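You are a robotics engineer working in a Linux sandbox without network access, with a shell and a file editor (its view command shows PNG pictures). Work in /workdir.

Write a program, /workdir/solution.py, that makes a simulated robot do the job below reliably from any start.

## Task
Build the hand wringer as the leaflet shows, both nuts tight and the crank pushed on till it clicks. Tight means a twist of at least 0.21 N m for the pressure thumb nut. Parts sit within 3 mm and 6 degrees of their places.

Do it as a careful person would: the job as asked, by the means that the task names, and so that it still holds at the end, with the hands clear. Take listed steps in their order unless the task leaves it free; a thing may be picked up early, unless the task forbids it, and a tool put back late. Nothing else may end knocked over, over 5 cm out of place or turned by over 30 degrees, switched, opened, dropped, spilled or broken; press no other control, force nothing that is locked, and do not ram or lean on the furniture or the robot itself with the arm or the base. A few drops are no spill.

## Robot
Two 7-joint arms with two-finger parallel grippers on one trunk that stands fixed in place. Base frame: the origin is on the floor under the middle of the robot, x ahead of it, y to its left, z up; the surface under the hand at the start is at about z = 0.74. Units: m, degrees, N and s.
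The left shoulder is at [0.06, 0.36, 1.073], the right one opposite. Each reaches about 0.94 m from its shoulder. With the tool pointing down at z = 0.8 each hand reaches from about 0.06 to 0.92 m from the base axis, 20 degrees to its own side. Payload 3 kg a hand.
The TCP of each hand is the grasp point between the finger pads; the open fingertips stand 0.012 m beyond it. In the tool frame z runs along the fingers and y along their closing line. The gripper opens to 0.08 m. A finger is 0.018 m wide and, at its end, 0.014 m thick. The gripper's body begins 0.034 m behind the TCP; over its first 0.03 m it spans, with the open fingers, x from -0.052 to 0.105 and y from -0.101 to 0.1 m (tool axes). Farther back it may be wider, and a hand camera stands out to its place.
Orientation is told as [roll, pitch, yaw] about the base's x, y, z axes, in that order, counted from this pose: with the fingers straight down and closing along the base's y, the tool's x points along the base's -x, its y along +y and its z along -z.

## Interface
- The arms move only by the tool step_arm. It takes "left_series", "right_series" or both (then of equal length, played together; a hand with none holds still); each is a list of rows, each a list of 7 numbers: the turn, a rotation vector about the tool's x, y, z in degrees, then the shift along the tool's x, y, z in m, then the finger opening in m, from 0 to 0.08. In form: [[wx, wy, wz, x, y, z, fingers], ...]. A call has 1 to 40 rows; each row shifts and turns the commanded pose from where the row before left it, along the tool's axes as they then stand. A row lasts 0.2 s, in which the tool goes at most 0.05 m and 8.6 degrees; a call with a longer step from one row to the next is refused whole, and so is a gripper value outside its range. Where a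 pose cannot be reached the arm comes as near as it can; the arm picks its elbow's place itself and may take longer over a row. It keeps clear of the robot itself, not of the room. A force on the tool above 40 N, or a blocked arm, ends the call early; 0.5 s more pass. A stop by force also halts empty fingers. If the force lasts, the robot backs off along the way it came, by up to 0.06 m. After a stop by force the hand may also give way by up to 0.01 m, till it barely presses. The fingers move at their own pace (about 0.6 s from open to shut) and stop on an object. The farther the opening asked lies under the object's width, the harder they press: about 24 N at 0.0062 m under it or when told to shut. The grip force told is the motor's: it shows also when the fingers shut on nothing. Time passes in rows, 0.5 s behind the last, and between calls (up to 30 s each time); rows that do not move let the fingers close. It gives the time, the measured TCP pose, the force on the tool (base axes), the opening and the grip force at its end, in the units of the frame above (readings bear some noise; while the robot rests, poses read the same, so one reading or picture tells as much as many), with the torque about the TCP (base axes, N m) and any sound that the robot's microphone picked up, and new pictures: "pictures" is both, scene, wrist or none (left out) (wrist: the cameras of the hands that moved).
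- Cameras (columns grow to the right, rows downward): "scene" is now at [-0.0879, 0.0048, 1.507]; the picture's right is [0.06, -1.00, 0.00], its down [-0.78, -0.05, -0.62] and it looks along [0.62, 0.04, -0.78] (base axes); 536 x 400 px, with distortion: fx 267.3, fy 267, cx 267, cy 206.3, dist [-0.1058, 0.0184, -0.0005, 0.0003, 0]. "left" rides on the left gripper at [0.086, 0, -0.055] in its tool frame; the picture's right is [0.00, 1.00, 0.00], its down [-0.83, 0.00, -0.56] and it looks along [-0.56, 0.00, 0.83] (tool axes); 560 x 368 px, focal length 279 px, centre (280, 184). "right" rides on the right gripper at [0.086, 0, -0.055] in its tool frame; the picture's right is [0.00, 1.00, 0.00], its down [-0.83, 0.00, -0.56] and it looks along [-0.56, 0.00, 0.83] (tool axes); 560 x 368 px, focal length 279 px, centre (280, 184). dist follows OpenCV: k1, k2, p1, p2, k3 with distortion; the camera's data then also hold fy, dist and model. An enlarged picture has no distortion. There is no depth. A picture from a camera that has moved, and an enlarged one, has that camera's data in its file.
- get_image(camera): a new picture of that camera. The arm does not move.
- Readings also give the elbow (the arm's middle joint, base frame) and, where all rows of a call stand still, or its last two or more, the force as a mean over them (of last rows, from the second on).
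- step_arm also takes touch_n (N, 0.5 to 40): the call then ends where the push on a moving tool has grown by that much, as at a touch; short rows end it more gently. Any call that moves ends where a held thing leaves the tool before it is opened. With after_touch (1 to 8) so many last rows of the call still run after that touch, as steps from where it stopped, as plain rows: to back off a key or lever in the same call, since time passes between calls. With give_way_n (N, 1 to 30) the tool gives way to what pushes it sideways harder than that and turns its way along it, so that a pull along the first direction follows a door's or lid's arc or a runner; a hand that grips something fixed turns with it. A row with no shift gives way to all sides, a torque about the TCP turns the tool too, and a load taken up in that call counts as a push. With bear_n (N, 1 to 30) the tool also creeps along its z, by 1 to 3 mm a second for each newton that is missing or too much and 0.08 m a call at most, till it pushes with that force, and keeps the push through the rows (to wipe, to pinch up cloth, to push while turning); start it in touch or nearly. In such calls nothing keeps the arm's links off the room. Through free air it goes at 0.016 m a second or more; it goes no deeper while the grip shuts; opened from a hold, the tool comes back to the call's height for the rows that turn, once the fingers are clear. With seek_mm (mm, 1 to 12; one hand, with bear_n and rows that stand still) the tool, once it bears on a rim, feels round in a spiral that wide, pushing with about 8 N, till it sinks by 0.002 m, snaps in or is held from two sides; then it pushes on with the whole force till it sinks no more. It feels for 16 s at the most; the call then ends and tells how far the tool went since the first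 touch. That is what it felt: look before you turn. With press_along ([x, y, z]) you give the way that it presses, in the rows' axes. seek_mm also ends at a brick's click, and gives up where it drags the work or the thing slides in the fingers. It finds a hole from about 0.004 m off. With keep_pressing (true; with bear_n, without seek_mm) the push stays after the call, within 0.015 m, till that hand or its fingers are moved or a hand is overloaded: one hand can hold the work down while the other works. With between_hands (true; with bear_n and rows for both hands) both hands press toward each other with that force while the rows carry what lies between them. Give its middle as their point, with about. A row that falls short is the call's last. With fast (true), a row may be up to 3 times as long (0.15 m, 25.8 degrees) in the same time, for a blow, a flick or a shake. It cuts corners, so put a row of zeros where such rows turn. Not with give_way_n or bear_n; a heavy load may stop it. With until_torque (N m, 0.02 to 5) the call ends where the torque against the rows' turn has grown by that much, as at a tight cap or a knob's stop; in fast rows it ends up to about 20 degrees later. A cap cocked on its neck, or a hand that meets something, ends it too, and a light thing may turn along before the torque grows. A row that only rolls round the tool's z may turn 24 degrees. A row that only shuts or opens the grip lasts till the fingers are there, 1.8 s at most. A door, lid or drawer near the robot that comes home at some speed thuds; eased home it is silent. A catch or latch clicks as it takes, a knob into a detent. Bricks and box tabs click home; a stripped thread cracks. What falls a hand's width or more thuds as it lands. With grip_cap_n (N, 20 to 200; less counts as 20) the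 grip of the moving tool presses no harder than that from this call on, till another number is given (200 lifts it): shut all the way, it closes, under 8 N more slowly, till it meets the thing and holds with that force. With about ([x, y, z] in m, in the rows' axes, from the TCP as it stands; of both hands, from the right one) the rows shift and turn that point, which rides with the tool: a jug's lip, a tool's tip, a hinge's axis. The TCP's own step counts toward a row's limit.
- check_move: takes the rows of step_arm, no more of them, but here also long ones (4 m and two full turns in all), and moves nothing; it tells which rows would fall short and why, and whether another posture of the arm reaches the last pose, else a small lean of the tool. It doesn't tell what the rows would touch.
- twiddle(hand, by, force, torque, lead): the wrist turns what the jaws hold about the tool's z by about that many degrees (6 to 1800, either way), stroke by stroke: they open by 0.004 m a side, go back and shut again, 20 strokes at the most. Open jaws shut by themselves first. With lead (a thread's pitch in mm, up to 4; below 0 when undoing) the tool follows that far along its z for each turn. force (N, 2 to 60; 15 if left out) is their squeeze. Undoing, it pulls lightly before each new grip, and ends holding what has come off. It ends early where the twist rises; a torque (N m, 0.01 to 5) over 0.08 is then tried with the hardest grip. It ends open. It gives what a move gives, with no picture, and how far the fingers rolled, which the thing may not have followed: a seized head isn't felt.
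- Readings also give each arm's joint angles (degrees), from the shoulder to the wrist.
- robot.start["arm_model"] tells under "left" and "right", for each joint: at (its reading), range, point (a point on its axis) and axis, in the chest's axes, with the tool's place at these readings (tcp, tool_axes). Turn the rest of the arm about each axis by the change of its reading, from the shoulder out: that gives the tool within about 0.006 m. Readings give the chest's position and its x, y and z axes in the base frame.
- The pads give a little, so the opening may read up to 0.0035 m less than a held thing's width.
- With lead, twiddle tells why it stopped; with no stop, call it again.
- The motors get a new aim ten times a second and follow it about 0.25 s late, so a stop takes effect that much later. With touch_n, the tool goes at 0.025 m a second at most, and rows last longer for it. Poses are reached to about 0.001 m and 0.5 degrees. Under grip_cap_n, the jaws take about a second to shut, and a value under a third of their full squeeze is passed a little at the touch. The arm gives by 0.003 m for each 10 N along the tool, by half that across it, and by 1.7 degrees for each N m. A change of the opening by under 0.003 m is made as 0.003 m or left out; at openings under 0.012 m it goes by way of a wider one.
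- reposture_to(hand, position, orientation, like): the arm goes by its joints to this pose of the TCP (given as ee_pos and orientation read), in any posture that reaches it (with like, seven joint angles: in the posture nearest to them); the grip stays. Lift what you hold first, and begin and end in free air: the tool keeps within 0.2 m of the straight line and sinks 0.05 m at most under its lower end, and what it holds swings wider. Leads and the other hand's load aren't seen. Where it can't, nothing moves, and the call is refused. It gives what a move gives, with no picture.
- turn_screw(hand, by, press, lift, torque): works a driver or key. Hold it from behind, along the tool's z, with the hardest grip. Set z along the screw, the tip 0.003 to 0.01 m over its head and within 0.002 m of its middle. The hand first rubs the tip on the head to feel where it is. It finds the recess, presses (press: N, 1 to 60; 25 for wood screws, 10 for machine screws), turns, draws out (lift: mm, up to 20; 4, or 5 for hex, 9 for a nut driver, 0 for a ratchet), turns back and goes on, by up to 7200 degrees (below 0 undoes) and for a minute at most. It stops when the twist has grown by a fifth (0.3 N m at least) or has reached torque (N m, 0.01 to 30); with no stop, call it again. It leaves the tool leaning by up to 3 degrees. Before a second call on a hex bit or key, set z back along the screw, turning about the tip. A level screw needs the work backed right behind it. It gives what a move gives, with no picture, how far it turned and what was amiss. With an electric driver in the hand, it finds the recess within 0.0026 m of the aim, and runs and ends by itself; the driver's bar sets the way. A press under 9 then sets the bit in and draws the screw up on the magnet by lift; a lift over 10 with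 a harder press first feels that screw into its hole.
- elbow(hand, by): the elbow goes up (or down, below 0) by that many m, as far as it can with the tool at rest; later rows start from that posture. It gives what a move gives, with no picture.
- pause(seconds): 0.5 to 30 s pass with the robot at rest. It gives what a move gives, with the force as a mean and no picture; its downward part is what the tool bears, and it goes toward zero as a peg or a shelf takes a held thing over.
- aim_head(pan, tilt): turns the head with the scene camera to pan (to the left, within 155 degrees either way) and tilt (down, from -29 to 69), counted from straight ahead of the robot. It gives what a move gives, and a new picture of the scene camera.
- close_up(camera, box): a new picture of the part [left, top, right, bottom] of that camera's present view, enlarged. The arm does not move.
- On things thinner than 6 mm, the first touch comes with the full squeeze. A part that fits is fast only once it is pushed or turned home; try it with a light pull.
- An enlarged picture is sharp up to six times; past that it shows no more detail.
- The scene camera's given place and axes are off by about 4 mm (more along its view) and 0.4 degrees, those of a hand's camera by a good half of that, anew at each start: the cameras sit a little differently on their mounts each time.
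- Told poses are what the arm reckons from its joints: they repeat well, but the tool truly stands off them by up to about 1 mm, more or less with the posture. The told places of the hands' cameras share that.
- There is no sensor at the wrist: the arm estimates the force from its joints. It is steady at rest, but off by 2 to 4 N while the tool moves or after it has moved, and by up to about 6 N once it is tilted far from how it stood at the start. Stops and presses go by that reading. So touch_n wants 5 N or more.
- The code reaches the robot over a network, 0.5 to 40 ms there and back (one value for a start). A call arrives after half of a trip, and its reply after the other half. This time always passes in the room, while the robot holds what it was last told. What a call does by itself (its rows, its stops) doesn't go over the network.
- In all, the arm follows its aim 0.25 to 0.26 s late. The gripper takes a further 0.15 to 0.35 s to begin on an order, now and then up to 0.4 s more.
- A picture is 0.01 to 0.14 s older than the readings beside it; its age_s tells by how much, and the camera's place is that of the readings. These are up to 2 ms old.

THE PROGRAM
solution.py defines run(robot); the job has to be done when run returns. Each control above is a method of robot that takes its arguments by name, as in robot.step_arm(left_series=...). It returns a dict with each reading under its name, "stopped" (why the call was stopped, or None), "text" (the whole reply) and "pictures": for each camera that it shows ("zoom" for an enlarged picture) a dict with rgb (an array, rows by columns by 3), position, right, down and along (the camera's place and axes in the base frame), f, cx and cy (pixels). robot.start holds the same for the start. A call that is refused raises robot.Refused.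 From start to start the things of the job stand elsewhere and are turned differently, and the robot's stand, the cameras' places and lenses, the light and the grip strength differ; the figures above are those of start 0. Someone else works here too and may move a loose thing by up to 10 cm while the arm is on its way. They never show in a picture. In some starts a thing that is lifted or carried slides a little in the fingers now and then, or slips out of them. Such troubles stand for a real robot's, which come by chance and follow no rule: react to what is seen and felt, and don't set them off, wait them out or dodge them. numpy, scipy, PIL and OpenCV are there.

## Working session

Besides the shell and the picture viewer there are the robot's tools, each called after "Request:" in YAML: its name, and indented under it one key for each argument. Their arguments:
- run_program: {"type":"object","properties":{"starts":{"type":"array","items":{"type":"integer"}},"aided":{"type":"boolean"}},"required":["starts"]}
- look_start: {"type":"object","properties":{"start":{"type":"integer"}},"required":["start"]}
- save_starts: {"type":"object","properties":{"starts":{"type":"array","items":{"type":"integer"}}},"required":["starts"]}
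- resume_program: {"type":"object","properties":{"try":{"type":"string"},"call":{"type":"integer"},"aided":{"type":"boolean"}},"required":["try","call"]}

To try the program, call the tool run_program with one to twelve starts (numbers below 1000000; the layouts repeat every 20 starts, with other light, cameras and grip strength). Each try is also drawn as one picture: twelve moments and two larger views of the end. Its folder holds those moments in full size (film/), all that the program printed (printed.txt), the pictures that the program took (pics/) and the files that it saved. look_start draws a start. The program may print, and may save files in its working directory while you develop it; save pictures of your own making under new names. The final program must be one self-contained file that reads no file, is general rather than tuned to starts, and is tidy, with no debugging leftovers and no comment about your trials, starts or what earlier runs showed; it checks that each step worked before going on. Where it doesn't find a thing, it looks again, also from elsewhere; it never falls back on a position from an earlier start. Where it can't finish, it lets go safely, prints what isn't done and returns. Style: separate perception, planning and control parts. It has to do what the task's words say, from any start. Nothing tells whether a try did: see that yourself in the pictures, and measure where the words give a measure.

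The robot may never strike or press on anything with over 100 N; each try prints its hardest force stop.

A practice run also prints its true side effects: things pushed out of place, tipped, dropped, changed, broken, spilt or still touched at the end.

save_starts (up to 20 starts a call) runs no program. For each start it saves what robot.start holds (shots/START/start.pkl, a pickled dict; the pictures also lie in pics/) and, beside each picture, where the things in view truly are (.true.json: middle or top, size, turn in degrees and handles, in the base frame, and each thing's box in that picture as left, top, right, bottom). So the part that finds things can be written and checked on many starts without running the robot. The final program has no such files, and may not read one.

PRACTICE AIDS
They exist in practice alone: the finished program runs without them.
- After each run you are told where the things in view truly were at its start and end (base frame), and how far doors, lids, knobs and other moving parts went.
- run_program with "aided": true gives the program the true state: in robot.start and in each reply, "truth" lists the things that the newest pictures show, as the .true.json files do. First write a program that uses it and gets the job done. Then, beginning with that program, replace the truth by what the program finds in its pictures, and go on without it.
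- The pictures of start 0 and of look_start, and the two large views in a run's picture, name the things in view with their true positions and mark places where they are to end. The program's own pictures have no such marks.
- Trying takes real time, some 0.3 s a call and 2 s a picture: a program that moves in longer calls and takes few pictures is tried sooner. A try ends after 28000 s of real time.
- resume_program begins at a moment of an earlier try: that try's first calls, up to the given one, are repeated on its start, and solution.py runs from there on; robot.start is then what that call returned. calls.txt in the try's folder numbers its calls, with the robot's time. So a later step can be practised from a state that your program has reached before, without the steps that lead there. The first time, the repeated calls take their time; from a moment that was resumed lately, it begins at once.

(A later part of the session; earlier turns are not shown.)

Request:
run_program:
  starts: [54,55,56,57,58,59,60,63,66,67]

```text
start 54: the program ran to its end; ended at 739 s after 517 calls; force stops 0; side effects: none; picture: runs/023_start54/film.png
truly, at the start (base frame, m): wringer bed middle [0.617, 0.048, 0.815], turned -60.0 degrees; lower bearing block middle [0.434, 0.246, 0.768], turned -69.0 degrees; middle bearing block middle [0.498, 0.308, 0.767], turned -94.0 degrees; top bearing block middle [0.502, 0.364, 0.758], turned -94.0 degrees; rubber buffer middle [0.471, 0.444, 0.755], turned 96.0 degrees; lower bearing block middle [0.578, -0.122, 0.759], turned -104.0 degrees; middle bearing block middle [0.498, -0.253, 0.767], turned -90.0 degrees; top bearing block middle [0.498, -0.309, 0.758], turned -90.0 degrees; rubber buffer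 middle [0.498, -0.365, 0.755], turned -90.0 degrees; drip tray middle [0.585, -0.234, 0.756], turned -90.0 degrees; cream drive roller middle [0.664, -0.29, 0.767], turned 0.0 degrees; red top roller middle [0.666, 0.333, 0.767], turned -4.0 degrees; top bar middle [0.602, 0.365, 0.755], turned 89.0 degrees; pressure thumb nut middle [0.383, 0.363, 0.747], turned 22.0 degrees; pressure thumb nut middle [0.421, -0.087, 0.747], turned 100.0 degrees; crank middle [0.584, -0.375, 0.759], turned 67.0 degrees
truly, at the end (base frame, m): wringer bed middle [0.617, 0.048, 0.815], turned -60.0 degrees; lower bearing block middle [0.568, 0.133, 0.779], turned 120.0 degrees; middle bearing block middle [0.568, 0.133, 0.816], turned 121.0 degrees; top bearing block middle [0.568, 0.133, 0.843], turned 120.0 degrees; rubber buffer middle [0.568, 0.133, 0.858], turned -60.0 degrees; lower bearing block middle [0.667, -0.037, 0.779], turned -60.0 degrees; middle bearing block middle [0.666, -0.037, 0.816], turned -60.0 degrees; top bearing block middle [0.666, -0.037, 0.843], turned -60.0 degrees; drip tray middle [0.618, 0.048, 0.767], turned -60.0 degrees; cream drive roller middle [0.613, 0.056, 0.797], turned -150.0 degrees; red top roller middle [0.617, 0.048, 0.834], turned 30.0 degrees; top bar middle [0.617, 0.049, 0.87], turned 120.0 degrees; pressure thumb nut middle [0.552, 0.124, 0.891], turned -58.0 degrees; pressure thumb nut middle [0.682, -0.028, 0.889], turned -90.0 degrees; crank middle [0.584, -0.375, 0.759], turned 66.0 degrees
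Stopped: 1964.1437313126962 is not a number from -1800 to 1800. Not done: thumb nut, thumb nut, crank.
cpu 77 MB 415 misses 0 troubles 0

start 55: the program ran to its end; ended at 788 s after 573 calls; force stops 0; side effects: none; picture: runs/023_start55/film.png
truly, at the start (base frame, m): wringer bed middle [0.599, 0.001, 0.815], turned 80.0 degrees; lower bearing block middle [0.426, 0.04, 0.759], turned -101.0 degrees; middle bearing block middle [0.532, 0.309, 0.767], turned -163.0 degrees; top bearing block middle [0.509, 0.388, 0.758], turned 67.0 degrees; rubber buffer middle [0.44, 0.395, 0.755], turned -141.0 degrees; lower bearing block middle [0.483, 0.14, 0.759], turned -42.0 degrees; middle bearing block middle [0.498, -0.253, 0.767], turned -90.0 degrees; top bearing block middle [0.488, -0.342, 0.758], turned 85.0 degrees; rubber buffer middle [0.501, -0.388, 0.755], turned 94.0 degrees; drip tray middle [0.585, -0.234, 0.756], turned -90.0 degrees; cream drive roller middle [0.664, -0.29, 0.767], turned 0.0 degrees; red top roller middle [0.674, 0.319, 0.767], turned -6.0 degrees; top bar middle [0.595, 0.328, 0.755], turned -96.0 degrees; pressure thumb nut middle [0.464, 0.324, 0.756], turned -88.0 degrees; pressure thumb nut middle [0.366, -0.239, 0.747], turned 117.0 degrees; crank middle [0.584, -0.375, 0.759], turned 67.0 degrees
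truly, at the end (base frame, m): wringer bed middle [0.599, 0.001, 0.815], turned 80.0 degrees; lower bearing block middle [0.583, -0.096, 0.779], turned -100.0 degrees; middle bearing block middle [0.616, 0.098, 0.816], turned -100.0 degrees; top bearing block middle [0.615, 0.097, 0.843], turned 80.0 degrees; rubber buffer middle [0.616, 0.097, 0.858], turned -100.0 degrees; lower bearing block middle [0.616, 0.097, 0.779], turned 80.0 degrees; middle bearing block middle [0.583, -0.097, 0.816], turned -100.0 degrees; top bearing block middle [0.582, -0.096, 0.843], turned 80.0 degrees; drip tray middle [0.6, 0.001, 0.767], turned -100.0 degrees; cream drive roller middle [0.598, -0.007, 0.797], turned -10.0 degrees; red top roller middle [0.599, 0.0, 0.834], turned -10.0 degrees; top bar middle [0.599, 0.0, 0.87], turned -100.0 degrees; pressure thumb nut middle [0.598, 0.1, 0.887], turned 36.0 degrees; pressure thumb nut middle [0.601, -0.099, 0.891], turned 162.0 degrees; crank middle [0.585, -0.375, 0.759], turned 66.0 degrees
Stopped: 1923.9513920499653 is not a number from -1800 to 1800. Not done: thumb nut, thumb nut, crank.
cpu 83 MB 414 misses 0 troubles 1

start 56: the program ran to its end; ended at 804 s after 563 calls; force stops 0; side effects: none; picture: runs/023_start56/film.png
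truly, at the start (base frame, m): wringer bed middle [0.523, 0.096, 0.815], turned 5.0 degrees; lower bearing block middle [0.326, 0.403, 0.759], turned -171.0 degrees; middle bearing block middle [0.456, 0.364, 0.767], turned -87.0 degrees; top bearing block middle [0.454, 0.42, 0.758], turned -87.0 degrees; rubber buffer middle [0.552, 0.204, 0.746], turned 14.0 degrees; lower bearing block middle [0.376, -0.05, 0.759], turned 80.0 degrees; middle bearing block middle [0.442, -0.208, 0.767], turned -88.0 degrees; top bearing block middle [0.444, -0.264, 0.758], turned -88.0 degrees; rubber buffer middle [0.446, -0.32, 0.755], turned -88.0 degrees; drip tray middle [0.528, -0.186, 0.756], turned -88.0 degrees; cream drive roller middle [0.609, -0.24, 0.767], turned 2.0 degrees; red top roller middle [0.621, 0.409, 0.767], turned 3.0 degrees; top bar middle [0.541, 0.405, 0.755], turned -87.0 degrees; pressure thumb nut middle [0.365, 0.227, 0.747], turned -64.0 degrees; pressure thumb nut middle [0.341, 0.032, 0.747], turned 146.0 degrees; crank middle [0.532, -0.327, 0.759], turned 69.0 degrees
truly, at the end (base frame, m): wringer bed middle [0.523, 0.096, 0.815], turned 5.0 degrees; lower bearing block middle [0.426, 0.088, 0.779], turned -175.0 degrees; middle bearing block middle [0.425, 0.088, 0.816], turned -175.0 degrees; top bearing block middle [0.425, 0.088, 0.843], turned -175.0 degrees; lower bearing block middle [0.621, 0.105, 0.779], turned 5.0 degrees; middle bearing block middle [0.621, 0.105, 0.816], turned 5.0 degrees; top bearing block middle [0.621, 0.105, 0.843], turned 6.0 degrees; rubber buffer middle [0.621, 0.104, 0.858], turned 5.0 degrees; drip tray middle [0.523, 0.096, 0.767], turned -175.0 degrees; cream drive roller middle [0.515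, 0.097, 0.797], turned -85.0 degrees; red top roller middle [0.524, 0.096, 0.834], turned 95.0 degrees; top bar middle [0.523, 0.096, 0.87], turned 5.0 degrees; pressure thumb nut middle [0.427, 0.07, 0.891], turned -115.0 degrees; pressure thumb nut middle [0.619, 0.122, 0.887], turned -74.0 degrees; crank middle [0.532, -0.327, 0.759], turned 68.0 degrees; striped t-shirt middle [0.568, -0.66, 0.772], its own corners (two of the hem, then the upper outer ends) [[0.489, -0.665, 0.741], [0.561, -0.656, 0.741], [0.618, -0.759, 0.741], [0.514, -0.584, 0.741]], the middle of its top edge [0.652, -0.683, 0.745], 20% lying open
Stopped: 1803.965082891463 is not a number from -1800 to 1800. Not done: thumb nut, thumb nut, crank.
cpu 79 MB 411 misses 3 troubles 0

start 57: the program ran to its end; ended at 1069 s after 849 calls; force stops 0; side effects: none; picture: runs/023_start57/film.png
truly, at the start (base frame, m): wringer bed middle [0.564, -0.006, 0.815], turned 5.0 degrees; lower bearing block middle [0.561, 0.122, 0.759], turned 28.0 degrees; middle bearing block middle [0.506, 0.316, 0.767], turned -89.0 degrees; top bearing block middle [0.505, 0.372, 0.758], turned -89.0 degrees; rubber buffer middle [0.687, 0.098, 0.746], turned 17.0 degrees; lower bearing block middle [0.374, -0.298, 0.764], turned -97.0 degrees; middle bearing block middle [0.512, -0.245, 0.767], turned 56.0 degrees; top bearing block middle [0.519, -0.311, 0.758], turned 0.0 degrees; rubber buffer middle [0.498, -0.365, 0.755], turned -90.0 degrees; drip tray middle [0.585, -0.234, 0.756], turned -90.0 degrees; cream drive roller middle [0.664, -0.29, 0.767], turned 0.0 degrees; red top roller middle [0.672, 0.356, 0.767], turned 1.0 degrees; top bar middle [0.592, 0.354, 0.755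], turned -89.0 degrees; pressure thumb nut middle [0.419, 0.252, 0.756], turned 43.0 degrees; pressure thumb nut middle [0.488, -0.114, 0.747], turned 51.0 degrees; crank middle [0.584, -0.375, 0.759], turned 67.0 degrees
truly, at the end (base frame, m): wringer bed middle [0.564, -0.006, 0.815], turned 5.0 degrees; lower bearing block middle [0.662, 0.002, 0.779], turned 5.0 degrees; middle bearing block middle [0.506, 0.316, 0.767], turned -89.0 degrees; top bearing block middle [0.505, 0.372, 0.758], turned -89.0 degrees; rubber buffer middle [0.687, 0.098, 0.746], turned 17.0 degrees; lower bearing block middle [0.662, 0.002, 0.817], turned 5.0 degrees; middle bearing block middle [0.512, -0.245, 0.767], turned 56.0 degrees; top bearing block middle [0.519, -0.311, 0.758], turned 0.0 degrees; rubber buffer middle [0.498, -0.365, 0.755], turned -90.0 degrees; drip tray middle [0.585, -0.234, 0.756], turned -90.0 degrees; cream drive roller middle [0.664, -0.29, 0.767], turned 0.0 degrees; red top roller middle [0.672, 0.356, 0.767], turned 1.0 degrees; top bar middle [0.592, 0.354, 0.755], turned -89.0 degrees; pressure thumb nut middle [0.419, 0.252, 0.756], turned 43.0 degrees; pressure thumb nut middle [0.488, -0.114, 0.747], turned 51.0 degrees; crank middle [0.584, -0.375, 0.759], turned 67.0 degrees
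Stopped: no lower bearing block was found. Not done: lower bearing block, lower bearing block, drip tray, cream drive roller, middle bearing block, middle bearing block, red top roller, top bearing block, top bearing block, rubber buffer, rubber buffer, top bar, thumb nut, thumb nut, crank.
cpu 375 MB 447 misses 1 troubles 16

start 58: the program ran to its end; ended at 1236 s after 775 calls; force stops 0; side effects: none; picture: runs/023_start58/film.png
truly, at the start (base frame, m): wringer bed middle [0.626, 0.024, 0.815], turned 62.0 degrees; lower bearing block middle [0.533, 0.469, 0.766], turned 49.0 degrees; middle bearing block middle [0.589, 0.279, 0.767], turned -25.0 degrees; top bearing block middle [0.564, 0.354, 0.758], turned -79.0 degrees; rubber buffer middle [0.511, 0.25, 0.755], turned -52.0 degrees; lower bearing block middle [0.459, -0.238, 0.768], turned -10.0 degrees; middle bearing block middle [0.541, -0.252, 0.767], turned -93.0 degrees; top bearing block middle [0.556, -0.312, 0.758], turned -151.0 degrees; rubber buffer middle [0.556, -0.387, 0.755], turned 1.0 degrees; drip tray middle [0.629, -0.237, 0.756], turned -93.0 degrees; cream drive roller middle [0.705, -0.298, 0.767], turned -3.0 degrees; red top roller middle [0.731, 0.368, 0.767], turned 11.0 degrees; top bar middle [0.653, 0.352, 0.755], turned -79.0 degrees; pressure thumb nut middle [0.44, 0.077, 0.747], turned -150.0 degrees; pressure thumb nut middle [0.438, -0.15, 0.749], turned -5.0 degrees; crank middle [0.62, -0.378, 0.759], turned 63.0 degrees
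truly, at the end (base frame, m): wringer bed middle [0.626, 0.025, 0.815], turned 62.0 degrees; lower bearing block middle [0.672, 0.112, 0.779], turned 62.0 degrees; middle bearing block middle [0.672, 0.112, 0.816], turned 62.0 degrees; top bearing block middle [0.671, 0.112, 0.843], turned -117.0 degrees; rubber buffer middle [0.671, 0.111, 0.858], turned 63.0 degrees; lower bearing block middle [0.581, -0.062, 0.779], turned 62.0 degrees; middle bearing block middle [0.581, -0.062, 0.816], turned 62.0 degrees; top bearing block middle [0.58, -0.062, 0.843], turned -118.0 degrees; rubber buffer middle [0.58, -0.062, 0.858], turned 62.0 degrees; drip tray middle [0.627, 0.025, 0.767], turned -118.0 degrees; cream drive roller middle [0.623, 0.018, 0.797], turned 152.0 degrees; red top roller middle [0.625, 0.024, 0.834], turned -28.0 degrees; top bar middle [0.625, 0.024, 0.87], turned -118.0 degrees; pressure thumb nut middle [0.656, 0.12, 0.883], turned -162.0 degrees; pressure thumb nut middle [0.597, -0.071, 0.883], turned -157.0 degrees; crank middle [0.558, -0.105, 0.776], turned 152.0 degrees
cpu 94 MB 411 misses 0 troubles 0

start 59: the program ran to its end; ended at 1347 s after 920 calls; force stops 0; side effects: none; picture: runs/023_start59/film.png
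truly, at the start (base frame, m): wringer bed middle [0.635, 0.17, 0.815], turned -90.0 degrees; lower bearing block middle [0.762, 0.248, 0.759], turned 43.0 degrees; middle bearing block middle [0.564, 0.437, 0.767], turned -89.0 degrees; top bearing block middle [0.562, 0.532, 0.758], turned -43.0 degrees; rubber buffer middle [0.481, 0.2, 0.746], turned 45.0 degrees; lower bearing block middle [0.455, -0.214, 0.768], turned 34.0 degrees; middle bearing block middle [0.548, -0.103, 0.767], turned -90.0 degrees; top bearing block middle [0.548, -0.159, 0.758], turned -90.0 degrees; rubber buffer middle [0.54, -0.206, 0.755], turned -107.0 degrees; drip tray middle [0.635, -0.084, 0.756], turned -90.0 degrees; cream drive roller middle [0.714, -0.141, 0.767], turned 0.0 degrees; red top roller middle [0.73, 0.477, 0.767], turned 1.0 degrees; top bar middle [0.651, 0.476, 0.755], turned -89.0 degrees; pressure thumb nut middle [0.437, 0.347, 0.747], turned 59.0 degrees; pressure thumb nut middle [0.541, 0.066, 0.747], turned -120.0 degrees; crank middle [0.634, -0.225, 0.759], turned 67.0 degrees
truly, at the end (base frame, m): wringer bed middle [0.634, 0.17, 0.815], turned -90.0 degrees; lower bearing block middle [0.635, 0.268, 0.779], turned 90.0 degrees; middle bearing block middle [0.634, 0.071, 0.816], turned -90.0 degrees; top bearing block middle [0.634, 0.072, 0.843], turned -90.0 degrees; rubber buffer middle [0.635, 0.268, 0.858], turned 90.0 degrees; lower bearing block middle [0.634, 0.071, 0.779], turned -90.0 degrees; middle bearing block middle [0.634, 0.267, 0.816], turned -90.0 degrees; top bearing block middle [0.635, 0.268, 0.843], turned 90.0 degrees; drip tray middle [0.634, 0.169, 0.767], turned -90.0 degrees; cream drive roller middle [0.634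, 0.162, 0.797], turned 179.0 degrees; red top roller middle [0.634, 0.17, 0.834], turned 0.0 degrees; top bar middle [0.634, 0.17, 0.87], turned -90.0 degrees; pressure thumb nut middle [0.652, 0.072, 0.883], turned -25.0 degrees; pressure thumb nut middle [0.616, 0.268, 0.883], turned 167.0 degrees; crank middle [0.643, 0.022, 0.778], turned 179.0 degrees
cpu 118 MB 414 misses 0 troubles 4

start 60: the program ran to its end; ended at 1282 s after 835 calls; force stops 0; side effects: none; picture: runs/023_start60/film.png
truly, at the start (base frame, m): wringer bed middle [0.501, 0.084, 0.815], turned -77.0 degrees; lower bearing block middle [0.753, 0.445, 0.759], turned -84.0 degrees; middle bearing block middle [0.448, 0.343, 0.767], turned -90.0 degrees; top bearing block middle [0.448, 0.399, 0.758], turned -90.0 degrees; rubber buffer middle [0.39, 0.268, 0.755], turned -165.0 degrees; lower bearing block middle [0.378, 0.05, 0.759], turned 113.0 degrees; middle bearing block middle [0.448, -0.203, 0.767], turned -90.0 degrees; top bearing block middle [0.448, -0.259, 0.758], turned -90.0 degrees; rubber buffer middle [0.448, -0.315, 0.755], turned -90.0 degrees; drip tray middle [0.535, -0.184, 0.756], turned -90.0 degrees; cream drive roller middle [0.614, -0.24, 0.767], turned 0.0 degrees; red top roller middle [0.614, 0.38, 0.767], turned 0.0 degrees; top bar middle [0.535, 0.38, 0.755], turned -90.0 degrees; pressure thumb nut middle [0.352, 0.153, 0.747], turned 81.0 degrees; pressure thumb nut middle [0.347, -0.023, 0.747], turned 77.0 degrees; crank middle [0.534, -0.325, 0.759], turned 67.0 degrees
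truly, at the end (base frame, m): wringer bed middle [0.5, 0.084, 0.815], turned -77.0 degrees; lower bearing block middle [0.478, 0.179, 0.779], turned -77.0 degrees; middle bearing block middle [0.478, 0.18, 0.816], turned -77.0 degrees; top bearing block middle [0.478, 0.18, 0.843], turned -77.0 degrees; lower bearing block middle [0.522, -0.012, 0.779], turned 103.0 degrees; middle bearing block middle [0.523, -0.012, 0.816], turned -77.0 degrees; rubber buffer middle [0.479, 0.179, 0.858], turned -77.0 degrees; drip tray middle [0.5, 0.084, 0.767], turned -77.0 degrees; cream drive roller middle [0.501, 0.076, 0.797], turned 13.0 degrees; red top roller middle [0.5, 0.083, 0.834], turned 13.0 degrees; top bar middle [0.5, 0.084, 0.87], turned -77.0 degrees; pressure thumb nut middle [0.54, -0.007, 0.883], turned -40.0 degrees; pressure thumb nut middle [0.461, 0.175, 0.883], turned 87.0 degrees; crank middle [0.531, -0.06, 0.776], turned -167.0 degrees; striped t-shirt middle [0.568, -0.661, 0.772], its own corners (two of the hem, then the upper outer ends) [[0.489, -0.665, 0.741], [0.561, -0.657, 0.741], [0.617, -0.759, 0.741], [0.513, -0.584, 0.741]], the middle of its top edge [0.652, -0.683, 0.745], 20% lying open; wringer bar board middle [0.5, 0.38, 0.747], turned -90.0 degrees
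cpu 89 MB 415 misses 1 troubles 2

start 63: the program ran to its end; ended at 1268 s after 823 calls; force stops 0; side effects: none; picture: runs/023_start63/film.png
truly, at the start (base frame, m): wringer bed middle [0.547, 0.094, 0.815], turned 100.0 degrees; lower bearing block middle [0.36, 0.519, 0.768], turned -76.0 degrees; middle bearing block middle [0.442, 0.374, 0.767], turned -12.0 degrees; top bearing block middle [0.448, 0.449, 0.758], turned -90.0 degrees; rubber buffer middle [0.338, 0.228, 0.746], turned 137.0 degrees; lower bearing block middle [0.389, -0.308, 0.768], turned -143.0 degrees; middle bearing block middle [0.452, -0.161, 0.767], turned -87.0 degrees; top bearing block middle [0.455, -0.216, 0.758], turned -87.0 degrees; rubber buffer middle [0.457, -0.272, 0.755], turned -87.0 degrees; drip tray middle [0.538, -0.138, 0.756], turned -87.0 degrees; cream drive roller middle [0.62, -0.19, 0.767], turned 3.0 degrees; red top roller middle [0.614, 0.43, 0.767], turned 0.0 degrees; top bar middle [0.535, 0.43, 0.755], turned -90.0 degrees; pressure thumb nut middle [0.489, 0.277, 0.747], turned 25.0 degrees; pressure thumb nut middle [0.335, 0.1, 0.747], turned -20.0 degrees; crank middle [0.544, -0.278, 0.759], turned 69.0 degrees
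truly, at the end (base frame, m): wringer bed middle [0.546, 0.094, 0.815], turned 100.0 degrees; lower bearing block middle [0.562, -0.003, 0.779], turned -80.0 degrees; middle bearing block middle [0.528, 0.191, 0.816], turned 100.0 degrees; top bearing block middle [0.528, 0.191, 0.843], turned -80.0 degrees; lower bearing block middle [0.529, 0.191, 0.779], turned -80.0 degrees; middle bearing block middle [0.562, -0.002, 0.816], turned -80.0 degrees; top bearing block middle [0.562, -0.003, 0.843], turned -80.0 degrees; rubber buffer middle [0.529, 0.19, 0.858], turned 100.0 degrees; drip tray middle [0.545, 0.094, 0.767], turned -80.0 degrees; cream drive roller middle [0.547, 0.087, 0.797], turned 10.0 degrees; red top roller middle [0.545, 0.094, 0.834], turned 10.0 degrees; top bar middle [0.545, 0.094, 0.87], turned -80.0 degrees; pressure thumb nut middle [0.58, 0.001, 0.883], turned -25.0 degrees; pressure thumb nut middle [0.511, 0.188, 0.883], turned -4.0 degrees; crank middle [0.593, -0.047, 0.797], turned 14.0 degrees; striped t-shirt middle [0.568, -0.61, 0.772], its own corners (two of the hem, then the upper outer ends) [[0.489, -0.615, 0.741], [0.561, -0.606, 0.741], [0.618, -0.709, 0.741], [0.513, -0.534, 0.741]], the middle of its top edge [0.652, -0.633, 0.745], 20% lying open
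cpu 100 MB 418 misses 0 troubles 0

start 66: the program ran to its end; ended at 1203 s after 907 calls; force stops 0; side effects: none; picture: runs/023_start66/film.png
truly, at the start (base frame, m): wringer bed middle [0.675, 0.045, 0.815], turned 179.0 degrees; lower bearing block middle [0.619, 0.478, 0.764], turned -30.0 degrees; middle bearing block middle [0.598, 0.293, 0.767], turned -90.0 degrees; top bearing block middle [0.618, 0.343, 0.758], turned -123.0 degrees; rubber buffer middle [0.504, 0.076, 0.746], turned 43.0 degrees; lower bearing block middle [0.491, -0.355, 0.766], turned -51.0 degrees; middle bearing block middle [0.598, -0.253, 0.767], turned -90.0 degrees; top bearing block middle [0.598, -0.309, 0.758], turned -90.0 degrees; rubber buffer middle [0.598, -0.365, 0.755], turned -90.0 degrees; drip tray middle [0.685, -0.234, 0.756], turned -90.0 degrees; cream drive roller middle [0.765, -0.29, 0.767], turned 0.0 degrees; red top roller middle [0.764, 0.33, 0.767], turned 0.0 degrees; top bar middle [0.685, 0.33, 0.755], turned -90.0 degrees; pressure thumb nut middle [0.524, 0.363, 0.756], turned -47.0 degrees; pressure thumb nut middle [0.527, -0.184, 0.756], turned -86.0 degrees; crank middle [0.685, -0.375, 0.759], turned 67.0 degrees
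truly, at the end (base frame, m): wringer bed middle [0.675, 0.045, 0.815], turned 179.0 degrees; lower bearing block middle [0.685, 0.237, 0.78], turned -109.0 degrees; middle bearing block middle [0.598, 0.293, 0.767], turned -90.0 degrees; top bearing block middle [0.618, 0.343, 0.758], turned -123.0 degrees; rubber buffer middle [0.504, 0.076, 0.746], turned 43.0 degrees; lower bearing block middle [0.577, 0.046, 0.779], turned -1.0 degrees; middle bearing block middle [0.598, -0.253, 0.767], turned -90.0 degrees; top bearing block middle [0.598, -0.309, 0.758], turned -90.0 degrees; rubber buffer middle [0.598, -0.365, 0.755], turned -90.0 degrees; drip tray middle [0.685, -0.234, 0.756], turned -90.0 degrees; cream drive roller middle [0.765, -0.29, 0.767], turned 0.0 degrees; red top roller middle [0.764, 0.33, 0.767], turned 0.0 degrees; top bar middle [0.685, 0.33, 0.755], turned -90.0 degrees; pressure thumb nut middle [0.524, 0.363, 0.756], turned -47.0 degrees; pressure thumb nut middle [0.527, -0.184, 0.756], turned -86.0 degrees; crank middle [0.685, -0.375, 0.759], turned 67.0 degrees
Stopped: the lower bearing block is not where it was seen. Not done: lower bearing block, drip tray, cream drive roller, middle bearing block, middle bearing block, red top roller, top bearing block, top bearing block, rubber buffer, rubber buffer, top bar, thumb nut, thumb nut, crank.
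cpu 689 MB 464 misses 0 troubles 15

start 67: the program ran to its end; ended at 427 s after 372 calls; force stops 0; side effects: none; picture: runs/023_start67/film.png
truly, at the start (base frame, m): wringer bed middle [0.493, 0.019, 0.815], turned 101.0 degrees; lower bearing block middle [0.339, 0.46, 0.749], turned -163.0 degrees; middle bearing block middle [0.457, 0.329, 0.767], turned -94.0 degrees; top bearing block middle [0.479, 0.384, 0.758], turned -129.0 degrees; rubber buffer middle [0.382, 0.313, 0.755], turned 17.0 degrees; lower bearing block middle [0.389, -0.212, 0.768], turned -94.0 degrees; middle bearing block middle [0.448, -0.253, 0.767], turned -90.0 degrees; top bearing block middle [0.438, -0.33, 0.758], turned 95.0 degrees; rubber buffer middle [0.448, -0.365, 0.755], turned -90.0 degrees; drip tray middle [0.535, -0.234, 0.756], turned -90.0 degrees; cream drive roller middle [0.615, -0.29, 0.767], turned 0.0 degrees; red top roller middle [0.625, 0.356, 0.767], turned -4.0 degrees; top bar middle [0.546, 0.361, 0.755], turned -94.0 degrees; pressure thumb nut middle [0.368, -0.055, 0.747], turned -104.0 degrees; pressure thumb nut middle [0.427, -0.413, 0.756], turned 127.0 degrees; crank middle [0.535, -0.375, 0.759], turned 67.0 degrees
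truly, at the end (base frame, m): wringer bed middle [0.493, 0.019, 0.815], turned 101.0 degrees; lower bearing block middle [0.361, 0.165, 0.749], turned -60.0 degrees; middle bearing block middle [0.457, 0.329, 0.767], turned -94.0 degrees; top bearing block middle [0.479, 0.384, 0.758], turned -129.0 degrees; rubber buffer middle [0.382, 0.313, 0.755], turned 17.0 degrees; lower bearing block middle [0.389, -0.213, 0.768], turned -94.0 degrees; middle bearing block middle [0.448, -0.253, 0.767], turned -90.0 degrees; top bearing block middle [0.438, -0.33, 0.758], turned 95.0 degrees; rubber buffer middle [0.448, -0.365, 0.755], turned -90.0 degrees; drip tray middle [0.535, -0.234, 0.756], turned -90.0 degrees; cream drive roller middle [0.615, -0.29, 0.767], turned 0.0 degrees; red top roller middle [0.625, 0.356, 0.767], turned -4.0 degrees; top bar middle [0.546, 0.361, 0.755], turned -94.0 degrees; pressure thumb nut middle [0.368, -0.055, 0.747], turned -104.0 degrees; pressure thumb nut middle [0.427, -0.413, 0.756], turned 127.0 degrees; crank middle [0.535, -0.375, 0.759], turned 67.0 degrees
Stopped: no grasp takes the lower bearing block where it has to go. Not done: lower bearing block, lower bearing block, drip tray, cream drive roller, middle bearing block, middle bearing block, red top roller, top bearing block, top bearing block, rubber buffer, rubber buffer, top bar, thumb nut, thumb nut, crank.
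cpu 136 MB 411 misses 0 troubles 15
```

```bash
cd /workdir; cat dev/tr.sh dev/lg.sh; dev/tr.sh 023
```

```text
#!/bin/bash
# tr.sh run-number [max lines]: troubles of each start
for d in /workdir/runs/$1_*; do echo "== ${d##*/} $(tail -1 $d/log.txt | cut -d' ' -f1-3)"; grep -E "TROUBLE|MISS|SLIDE|NOWAY|STOP|ASIDE|Error|Refused" $d/log.txt | cut -c1-120 | sed -E 's/ t[0-9]+ c[0-9]+//; s/TROUBLE in advance : /T /; s/ bearing block//g; s/ lead [0-9]+//' | awk '{k=$0; sub(/^\[[0-9]+\]/,"",k); if (c[k]++<2) printf "%s; ", $0} END {print ""}' | cut -c1-${2:-900}; done
#!/bin/bash
# lg.sh run from to : log lines of calls from..to, compact
awk -v a=$2 -v b=$3 '{n=substr($1,2)+0; if (n>=a && n<=b) print}' /workdir/runs/$1/log.txt | sed -E 's/ t[0-9]+ c[0-9]+//; s/ +/ /g; s/\[ /[/g; s/ \]/]/g' | cut -c1-${4:-150}
== 023_start54 [517 t739 c77]

== 023_start55 [573 t788 c83]
[97]   STOP stopped in row 4 (left hand): the held thing left the tool; the commanded pose is now the measured ; [97] T the lower left the fingers; [127] NOWAY advance; 
== 023_start56 [563 t804 c79]
[182] SLIDE crero 1.3; [407] MISS rubbu depth 37.7; [414] MISS rubbu depth 21.6; [519] MISS thunu depth 13.8; 
== 023_start57 [849 t1069 c375]
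[102] T the lower does not sit in its place; [115] T the lower is not where it was seen; [142] MISS lowbl depth 128.2; [167] T the lower does not sit in its place; [378]   STOP stopped in row 4 (right hand): the held thing left the tool; the commanded pose is now the measure; [378] T the lower left the fingers; [447] T no lower was found; [522] T the lower is not where it was seen; [621] T no lower was found; 
== 023_start58 [775 t1236 c94]

== 023_start59 [920 t1348 c118]
[127]   STOP stopped in row 3 (left hand): the held thing left the tool; the commanded pose is now the measured; [127] T the drip tray left the fingers; [229]   STOP stopped in row 1 (left hand): the held thing left the tool; the commanded pose is now the measured; [230] TROUBLE in measure_hold : the middle does not show between the fingers; [231] TROUBLE in lay_down : the middle left the fingers; [275] SLIDE crero 1.3; [388] T the top left the fingers; [389]   STOP stopped in row 1 (left hand): the held thing left the tool; the commanded pose is now the measured; 
== 023_start60 [835 t1282 c89]
[173] SLIDE crero 0.79; [398] MISS rubbu depth 21.7; [764] T the crank is no longer under the hand; [781] TROUBLE in take : the fingers met something on the way to the crank; 
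== 023_start63 [823 t1268 c100]
[162] NOWAY advance; [303] SLIDE redro -1.23; 
== 023_start66 [907 t1203 c689]
[96]   STOP stopped in row 4 (left hand): the held thing left the tool; the commanded pose is now the measured ; [96] T the lower left the fingers; [137]   STOP stopped in row 17 (left hand): the held thing left the tool; the commanded pose is now the measure; [137] T the lower left the fingers; [211] T the lower is not where it was seen; [250] T the lower is not where it was seen; [319] T no lower was found; [758] T no lower was found; 
== 023_start67 [372 t427 c136]
[65]   STOP stopped in row 4 (left hand): the held thing left the tool; the commanded pose is now the measured o; [65] T the lower left the fingers; [72] NOWAY advance; [94] NOWAY advance; [107] NOWAY relay; [107] T no grasp takes the lower where it has to go; [127] NOWAY relay; [127] T no grasp takes the lower where it has to go; 
```

```bash
cd /workdir; cat src/60_looking.py
```

```text
# ---------------------------------------------------------------- looking

# Rounds of survey stations: the cameras' x, the left one's y, the right one's y, their height and slant.
SURVEYS = (((0.42, 0.3, -0.2, 1.22, 12), (0.5, 0.3, -0.2, 1.22, 33)),
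           ((0.3, 0.45, -0.05, 1.18, 28), (0.3, 0.1, -0.4, 1.18, 28)),
           ((0.52, 0.45, -0.05, 1.16, 5), (0.52, 0.12, -0.38, 1.16, 5)))
SEEN, FEW_EDGES = 0.45, 60


@dataclass(eq=False)
class Sight:
    """An enlarged and a wide view from one pose of the tool."""
    tool: np.ndarray
    close: View
    wide: View


class Lookout:
    """Moves the hand cameras about and keeps the scene up to date."""

    def __init__(self, mover, planner):
        self.mover, self.planner, self.arms, self.scene = mover, planner, mover.arms, mover.scene
        self.rounds = itertools.cycle(SURVEYS)

    def survey(self):
        """Pictures of the whole table as pairs of hand and view, each time from other places."""
        views = []
        self.arms.opening = dict.fromkeys(HANDS, WIDE_OPEN)
        for x, *sides, height, slant in next(self.rounds):
            self.mover.go_both({hand: viewing_pose([x, y, height], 0, slant) for hand, y in zip(HANDS, sides)})
            views += [(hand, self.arms.mosaic(hand)) for hand in HANDS]
        return views

    def get_bearings(self):
        """Finds the bed, calibrates both cameras on it and then finds the parts."""
        for _ in SURVEYS:
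            pictures = self.survey()
            if self.scene.find_workplace([view for _, view in pictures]):
                break
        else:
            raise Trouble("the bed was not found")
        corrections = {hand: self.calibrate(hand) for hand in HANDS}
        for hand, view in pictures:
            view.remount(corrections[hand])
        views = [view for _, view in pictures]
        self.scene.ground = Ground(views)
        self.scene.update(views)

    def go_and_look(self, thing, hands, slant, like=None, apart_from=()):
        """Takes a camera to a good view of the thing and looks; returns None if none gets there."""
        options = self.planner.viewpoints(thing, self.scene.cover(thing), self.mover.obstacles(), hands, slant, like)
        options = sorted(itertools.islice(options, 40 if apart_from else 8),
                         key=lambda option: -min([70] + [angle(option[1], pose) for pose in apart_from]))
        for hand, tool in options[:8]:
            if self.mover.can_visit(hand, [tool]):
                self.arms.opening[hand] = WIDE_OPEN
                self.mover.travel(hand, tool)
                return self.look(hand, thing.points(), 0.022)
        return None

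    def look(self, hand, points, margin):
        wide = self.arms.view(hand)
        return Sight(self.arms.pose(hand), self.arms.close_view(hand, wide, points, margin), wide)

    def calibrate(self, hand):
        """Corrects the camera's mount from three different views of the bed; returns the correction."""
        sights = []
        for slant in (35, 15, 35, 25, 25):
            sight = self.go_and_look(self.scene.bed, [hand], slant, apart_from=[sight.tool for sight in sights])
            sights += [sight] if sight and self.find_bed([sight.wide], 6) else []
            result = len(sights) > 2 and hand_eye([sight.wide for sight in sights], standing(self.scene.bed.pose))
            if result:
                correction, self.scene.bed.pose = result
                self.arms.mount[hand] = self.arms.mount[hand] @ correction
                return correction
        raise Trouble(f"the {hand} camera's pictures of the bed do not agree")

    def find_bed(self, views, spread=2.0, others=()):
        """Fits the bed anew, searching the widest view if it has been moved; returns whether it was seen."""
        bed, parts = self.scene.bed, solids_of(thing for thing in self.scene.assembly() if thing is not self.scene.bed)
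        start = standing(bed.pose)
        fit = track(views[::-1], BED, start, (spread, spread, spread / 2.5), (0.15, 0.15, 1), others=[*parts, *others])
        if fit.count < FEW_EDGES:
            return False
        if fit.support < SEEN:
            poses = [turned(start, Z, yaw) for yaw in range(-45, 46, 3)]
            shifts = grid(steps(-0.12, 0.12, 4 * MM), steps(-0.12, 0.12, 4 * MM), [0])
            for _, pose in scan(views[-1], BED, poses, shifts, 4 * MM, 0.5, others)[:3]:
                cover = [solid.placed(pose @ inverse(bed.pose)) for solid in parts]
                moved = track(views[-1:], BED, pose, (3, 3, 1), (0.15, 0.15, 1.5), others=[*cover, *others])
                if moved.count > 2 * FEW_EDGES and moved.support > max(fit.support, SEEN + 0.15):
                    fit = moved
        if fit.support >= SEEN:
            self.scene.move_bed(fit.pose)
        return fit.support >= SEEN

    def loose(self, shape):
        """The loose things of that shape; if none is known, they are searched for."""
        for _ in SURVEYS:
            if not self.scene.loose(shape):
                self.search()
        if not self.scene.loose(shape):
            self.scene.mistakes.clear()
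            raise Trouble(f"no {shape.name} was found")
        return self.scene.loose(shape)

    def search(self):
        self.scene.update([view for _, view in self.survey()])

    def inspect(self, thing, pick=None):
        """Measures a loose thing from close by, following it if it has been moved."""
        shape, scene = thing.shape, self.scene
        for _ in range(3):
            sight = self.go_and_look(thing, [pick.hand] if pick else HANDS, 32, pick and pick.tool)
            sight = sight or self.go_and_look(thing, HANDS, 45)
            found = sight and recognise(sight.close, thing, scene.ground, scene.cover(thing))
            if found and found.quality > PLAUSIBLE + 0.14:
                if found.shape is not shape:
                    scene.mistakes.append(replace(thing))
                thing.shape, thing.pose, thing.quality = found.shape, found.pose, found.quality
                if thing.shape is not shape:
                    raise Trouble(f"a {thing.shape.name} was taken for a {shape.name}")
                return
            scene.mistakes.append(replace(thing))
            others = scene.besides(thing)
            nearby = sight and pick_out(sightings([sight.wide], shape, 1, scene.ground, others), {shape: 1}, others)
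            if not nearby or nearby[0].quality < PLAUSIBLE + 0.1:
                break
            thing.pose, pick = nearby[0].pose, None
        scene.forget(thing)
        raise Trouble(f"the {shape.name} is not where it was seen")

    def confirm(self, hand, thing):
        """A last look at the thing from just above it."""
        close = self.look(hand, thing.points(), 0.012).close
        tilt = 0.3 if levelled(thing.shape, thing.pose) is not None else 2
        fit = track([close], thing.shape, thing.pose, (2, 2, 2 * tilt), (tilt, tilt, 2.5), others=self.scene.cover(thing))
        if fit.support < SEEN:
            raise Trouble(f"the {thing.shape.name} is no longer under the hand")
        thing.pose = fit.pose

    def measure_hold(self, hold, sight=None):
        """Finds how the thing sits between the fingers."""
        sight = sight or self.look(hold.hand, hold.thing.points(), 0.012)
        shape = SQUEEZED.get(hold.thing.shape, hold.thing.shape)
        tool, pitch = sight.tool, 8 if shape.size < 0.1 else 3
        fit = track([sight.close], shape, tool @ inverse(hold.grasp), (4, 1.3, 4), (0.5, pitch, 0.5), tool)
        if fit.support < SEEN + 0.15:
            wider = track([sight.wide], shape, tool @ inverse(hold.grasp), (10, 1.3, 10), (1, 3 * pitch, 1), tool)
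            wider = track([sight.close], shape, wider.pose, (2, 1.3, 2), (1, 3, 1), tool)
            fit = wider if wider.support > fit.support + 0.08 else fit
        if fit.support < SEEN:
            raise Trouble(f"the {shape.name} does not show between the fingers")
        hold.thing.pose = tempered(sight.close, shape, fit.pose, tool @ inverse(hold.gripped), tool[:3, 1])
        hold.grasp = inverse(hold.thing.pose) @ tool

    def measure_seated(self, seat, thing, sight):
        """Fits the thing near its seat; returns its offset along and about the bed's axes, or None."""
        self.find_bed([sight.close, sight.wide])
        bed, cover = self.scene.bed.pose, self.scene.cover(thing)
        ideal = seat.shape.nearest_twin(bed @ seat.pose, thing.pose)
        frame = moved_to(bed, ideal[:3, 3])
        starts = [frame @ perch @ inverse(frame) @ ideal for perch in seat.perches()]
        fits = [track([sight.close], seat.shape, start, (1.2, 1.2, 3), (1, 1, 1), bed, cover) for start in starts]
        fit = max(fits, key=lambda fit: fit.support + 0.08 * (fit is fits[0]))
        if fit.support < SEEN:
            return None
        thing.pose = fit.pose if seat.shape is TRAY else over(ideal, fit.pose, sight.close.eye)
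        return difference(inverse(bed) @ thing.pose, inverse(bed) @ ideal)

    def check(self, seat, thing, hand):
        """The thing's offset from its seat, or None if it is not there; bad news is checked from other places."""
        visited, like, results = [], self.arms.pose(hand), []
        for slant in (55, 40, 30, 60, 45):
            sight = self.go_and_look(thing, HANDS if visited else [hand], slant, like, visited)
            offset = sight and self.measure_seated(seat, thing, sight)
            if offset is not None:
                results.append((offset, thing.pose))
                if seat.accepts(offset):
                    return offset
            if len(results) > 2:
                break
            visited.append(sight.tool if sight else like)
        offset, thing.pose = min(results, key=lambda result: np.linalg.norm(result[0][:3]), default=(None, thing.pose))
        return offset
```

```bash
cd /workdir; dev/lg.sh 023_start57 40 180 170
```

```text
[40] k007 find_bed bedbe s=0.85 n=653 [-2.42 0.9 -0.8 0.06 -0.08 0.07]
[44] k008 find_bed bedbe s=0.88 n=678 [1.91 -3.1 0.63 -0.19 -0.06 0.05]
[48] k009 find_bed bedbe s=0.85 n=722 [-0.83 5.4 0.58 0.18 0.05 0.1]
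[48] k010 hand_eye bedbe s=0.85 n=653 [-1.03 -2.2 -0.96 0.13 -0.13 -0.18]
[48] k011 hand_eye bedbe s=0.88 n=678 [0.88 -5.48 0.7 -0.26 -0.08 -0.09]
[48] k012 hand_eye bedbe s=0.86 n=722 [0.03 0.04 0.53 0.24 0.06 -0.]
[48] mount right [-1.08 0.79 0.76 -0.09 -0.18 -0.] bed [564.05 -4.92 740.06] 4.92
[48] k013 stock thunu:1.27 topba:1.22 dritr:1.21 rubbu:1.21 midbl:1.21 topbl:1.20 topbl:1.16 midbl:1.14 rubbu:1.13 cracr:1.10 lowbl:1.09 crero:1.05 redro:0.98 thunu:0.91 
[53] k014 recognise lowbl -> lowbl q=1.09 [560.59 122.44 759.03] d [-0.2 -0.4 0.03 0.04 0.05 -0.16] flat
[54] WAY advance left pick [0.56 0.12 0.78] yaw -63 lean 0 open 0.038 w 0.018 cost 0.2 end [0.66 0. 0.8] yaw -85 lean 0 open 0.038 cost 0.3
[58] k015 confirm lowbl s=0.82 n=226 [0.11 -0.01 0.06 0.21 -0.08 0.24]
[59] creep free [0.13 -0.13 -0.99 -0.07 0.12 -0.33] F [-0.7 0.3 1.2] w 0.0381
[60] creep free [0.1 -0.35 0.51 -0.1 -0.46 0.17] F [-2.5 -0.7 0.5] w 0.0381
[61] grip force 25.2 w 0.0177
[64] k016 measure_hold lowbl s=0.83 n=198 [-0.09 -0.17 0.4 0.25 0.29 -0.07]
[64] held [0.08 -0.18 0.17 0.25 0.04 -0.07]
[67] k017 measure_hold lowbl s=0.86 n=197 [-0.17 -0.05 0.22 0.08 0.23 0.06]
[67] held [0.08 -0.23 0.16 0.33 0.04 -0.01]
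[67] k018 find_bed bedbe s=0.84 n=625 [0.71 -0.6 -0.65 0. -0.13 -0.15]
[70] k019 measure_hold lowbl s=0.89 n=197 [-0.13 -0.01 0.36 0.01 -0.38 0.02]
[70] held [0.24 -0.24 0.37 0.34 -0.05 0.01]
[70] k020 find_bed bedbe s=0.85 n=590 [-0.17 -0.07 -0.58 -0. -0.05 -0.02]
[72] creep TOUCH [0.04 -0.21 5.62 0.07 -0.2 -0.05] F [-0.5 4.9 1.5] w 0.0177
[73] creep free [0.09 -0.5 5.12 0.1 0.01 -0.1] F [-2.6 5.5 10.1] w 0.0177
[73] feed lowbl True to 108.0 at 113.1 off [-0.08 0.72 -0. -0.16 0.21 -0.15]
[74] creep TOUCH [0.25 -0.8 51.92 -0.21 0.08 -0.] F [-2.2 0.9 0.4] w 0.018
[75] creep TOUCH [-0.05 -0.4 51.22 -0.19 -0.12 0.] F [-1. -1.6 -0.4] w 0.018
[75] feed lowbl False to 60.0 at 111.2 off [-0.28 1.94 0. 0.24 0.21 -0.15]
[82] k021 find_bed bedbe s=0.80 n=400 [-0.34 0.52 0.12 -0.14 -0.04 0.15]
[82] k022 SEATED lowbl end -1 s=0.15 None
[87] k023 find_bed bedbe s=0.72 n=659 [0.17 -0.27 -0.03 0.07 0.13 -0.07]
[87] k024 SEATED lowbl end -1 s=0.18 None
[93] k025 find_bed bedbe s=0.81 n=340 [-0.53 -0.42 -0.27 -0.05 -0.01 0.17]
[93] k026 SEATED lowbl end -1 s=0.61 [-0.25 0.92 92.07 -0.05 0.04 -0.18]
[97] k027 find_bed bedbe s=0.82 n=759 [0.33 1.07 -0.44 0. -0.04 -0.07]
[97] k028 SEATED lowbl end -1 s=0.60 [0.18 0.13 111.87 -2.94 1.48 -0.48]
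[102] k029 find_bed bedbe s=0.91 n=284 [-0.43 -0.46 -0.5 0.11 0.01 0.02]
[102] k030 SEATED lowbl end -1 s=0.40 None
[102] TROUBLE in advance : the lower bearing block does not sit in its place
[102] recover None
[109] k031 recognise lowbl -> lowbl q=0.51 [660.59 -6.86 870.41] d [-1.24 -8.85 -0.4 3.32 0.36 3.07] LEAN
[115] k032 recognise lowbl -> rubbu q=0.27 [635. -152.06 745.99] d [-10.79 -14.05 -14.03 -66.17 61.71 69.62] flat
[115] TROUBLE in advance : the lower bearing block is not where it was seen
[115] recover None
[123] k033 recognise lowbl -> lowbl q=0.90 [373.43 -297.93 762.61] d [2.37 0.43 3.61 0.09 -9.87 2.57] LEAN
[124] WAY advance left pick [0.37 -0.3 0.78] yaw -187 lean 5 open 0.038 w 0.018 cost 0.6 end [0.66 0. 0.8] yaw -85 lean 5 open 0.038 cost 0.5
[127] k034 confirm lowbl s=0.82 n=225 [0.28 0.06 -0.21 0.08 -0.09 -0.06]
[128] creep free [-0.09 -0.85 0.01 -0.01 -0.08 0.23] F [-0.2 0.7 1.3] w 0.0378
[129] creep free [-0.15 -0.08 -0.39 -0.01 -0.08 -0.27] F [0.5 3. 1.7] w 0.0378
[130] grip force 25.3 w 0.018
[133] k035 measure_hold lowbl s=0.86 n=200 [0.13 -0.2 -0.36 0.28 -0.29 -0.05]
[133] held [-0.05 -0.19 -0.14 0.28 -0.04 -0.05]
[137] k036 measure_hold lowbl s=0.85 n=200 [0.67 -0. -0.51 -0.17 0.17 -0.05]
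[137] held [0.02 -0.18 -0.18 0.11 0.02 -0.11]
[137] k037 find_bed bedbe s=0.64 n=611 [0.47 -0.11 -0.57 -0. -0.15 -0.05]
[140] k038 measure_hold lowbl s=0.85 n=199 [0.76 -0.01 -0.5 -0.08 0.6 0.05]
[140] held [0.02 -0.18 -0.21 0.03 0.09 -0.06]
[140] k039 find_bed bedbe s=0.67 n=587 [0.17 -0.34 -0.69 0.01 -0.12 0.01]
[141] TEXT heard: thud
[142] creep TOUCH [0.91 0.41 20.24 -0.2 0.03 -0.12] F [-1. 1. 0.5] w 0.018
[142] feed lowbl False to 108.0 at 128.2 off [-0.98 -0.33 -0. 0.2 -0.05 -0.12]
[142] MISS lowbl depth 128.2 lead 129
[146] k040 measure_hold lowbl s=0.90 n=198 [1.03 0.01 -0.29 0.01 3.31 0.09]
[146] held [0.13 -0.17 -0.43 0.03 1.14 0.03]
[146] k041 find_bed bedbe s=0.82 n=588 [-0.17 0.11 -0.52 0.05 -0.06 0.01]
[148] creep free [-0.45 -1.02 0.39 -0.69 -0.16 0.1] F [-0.2 -1.7 -0.3] w 0.018
[148] feed lowbl True to 108.0 at 108.4 off [0.53 0.98 -0.02 0.7 0.1 0.1]
[149] creep free [1.05 0.16 0.41 0.29 0.13 -0.01] F [-2.8 1. 3.8] w 0.018
[149] feed lowbl True to 63.0 at 63.4 off [-0.53 0.9 -0.01 0.4 0. 0.08]
[156] k042 find_bed bedbe s=0.70 n=383 [-0.67 0.83 -0.24 -0.17 0.03 -0.15]
[156] k043 SEATED lowbl end -1 s=0.76 [-0.19 0.12 38.61 0.15 -0.06 0.37]
[161] k044 find_bed bedbe s=0.75 n=768 [0.71 -0.86 -0.18 -0.04 0.04 0.16]
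[161] k045 SEATED lowbl end -1 s=0.81 [-0.05 0.32 38.02 -0.04 0.14 0.01]
[167] k046 find_bed bedbe s=0.78 n=333 [-0.27 -0.22 0.24 -0.07 0.05 0.1]
[167] k047 SEATED lowbl end -1 s=0.82 [-0.12 0.22 37.98 -0.06 0.12 -0.14]
[167] TROUBLE in advance : the lower bearing block does not sit in its place
[167] recover None
[175] k048 recognise lowbl -> lowbl q=0.90 [662.36 2.64 816.43] d [0.49 -0.06 -0.7 0.11 -0.08 -0.03] LEAN
[176] WAY advance right pick [0.65 0. 0.83] yaw 5 lean 30 open 0.074 w 0.054 cost 2.0 end [0.65 0. 0.8] yaw 5 lean 30 open 0.074 cost 2.0
[180] k049 confirm lowbl s=0.86 n=196 [0.55 0.08 0.22 -0.17 -1.02 0.01]
```

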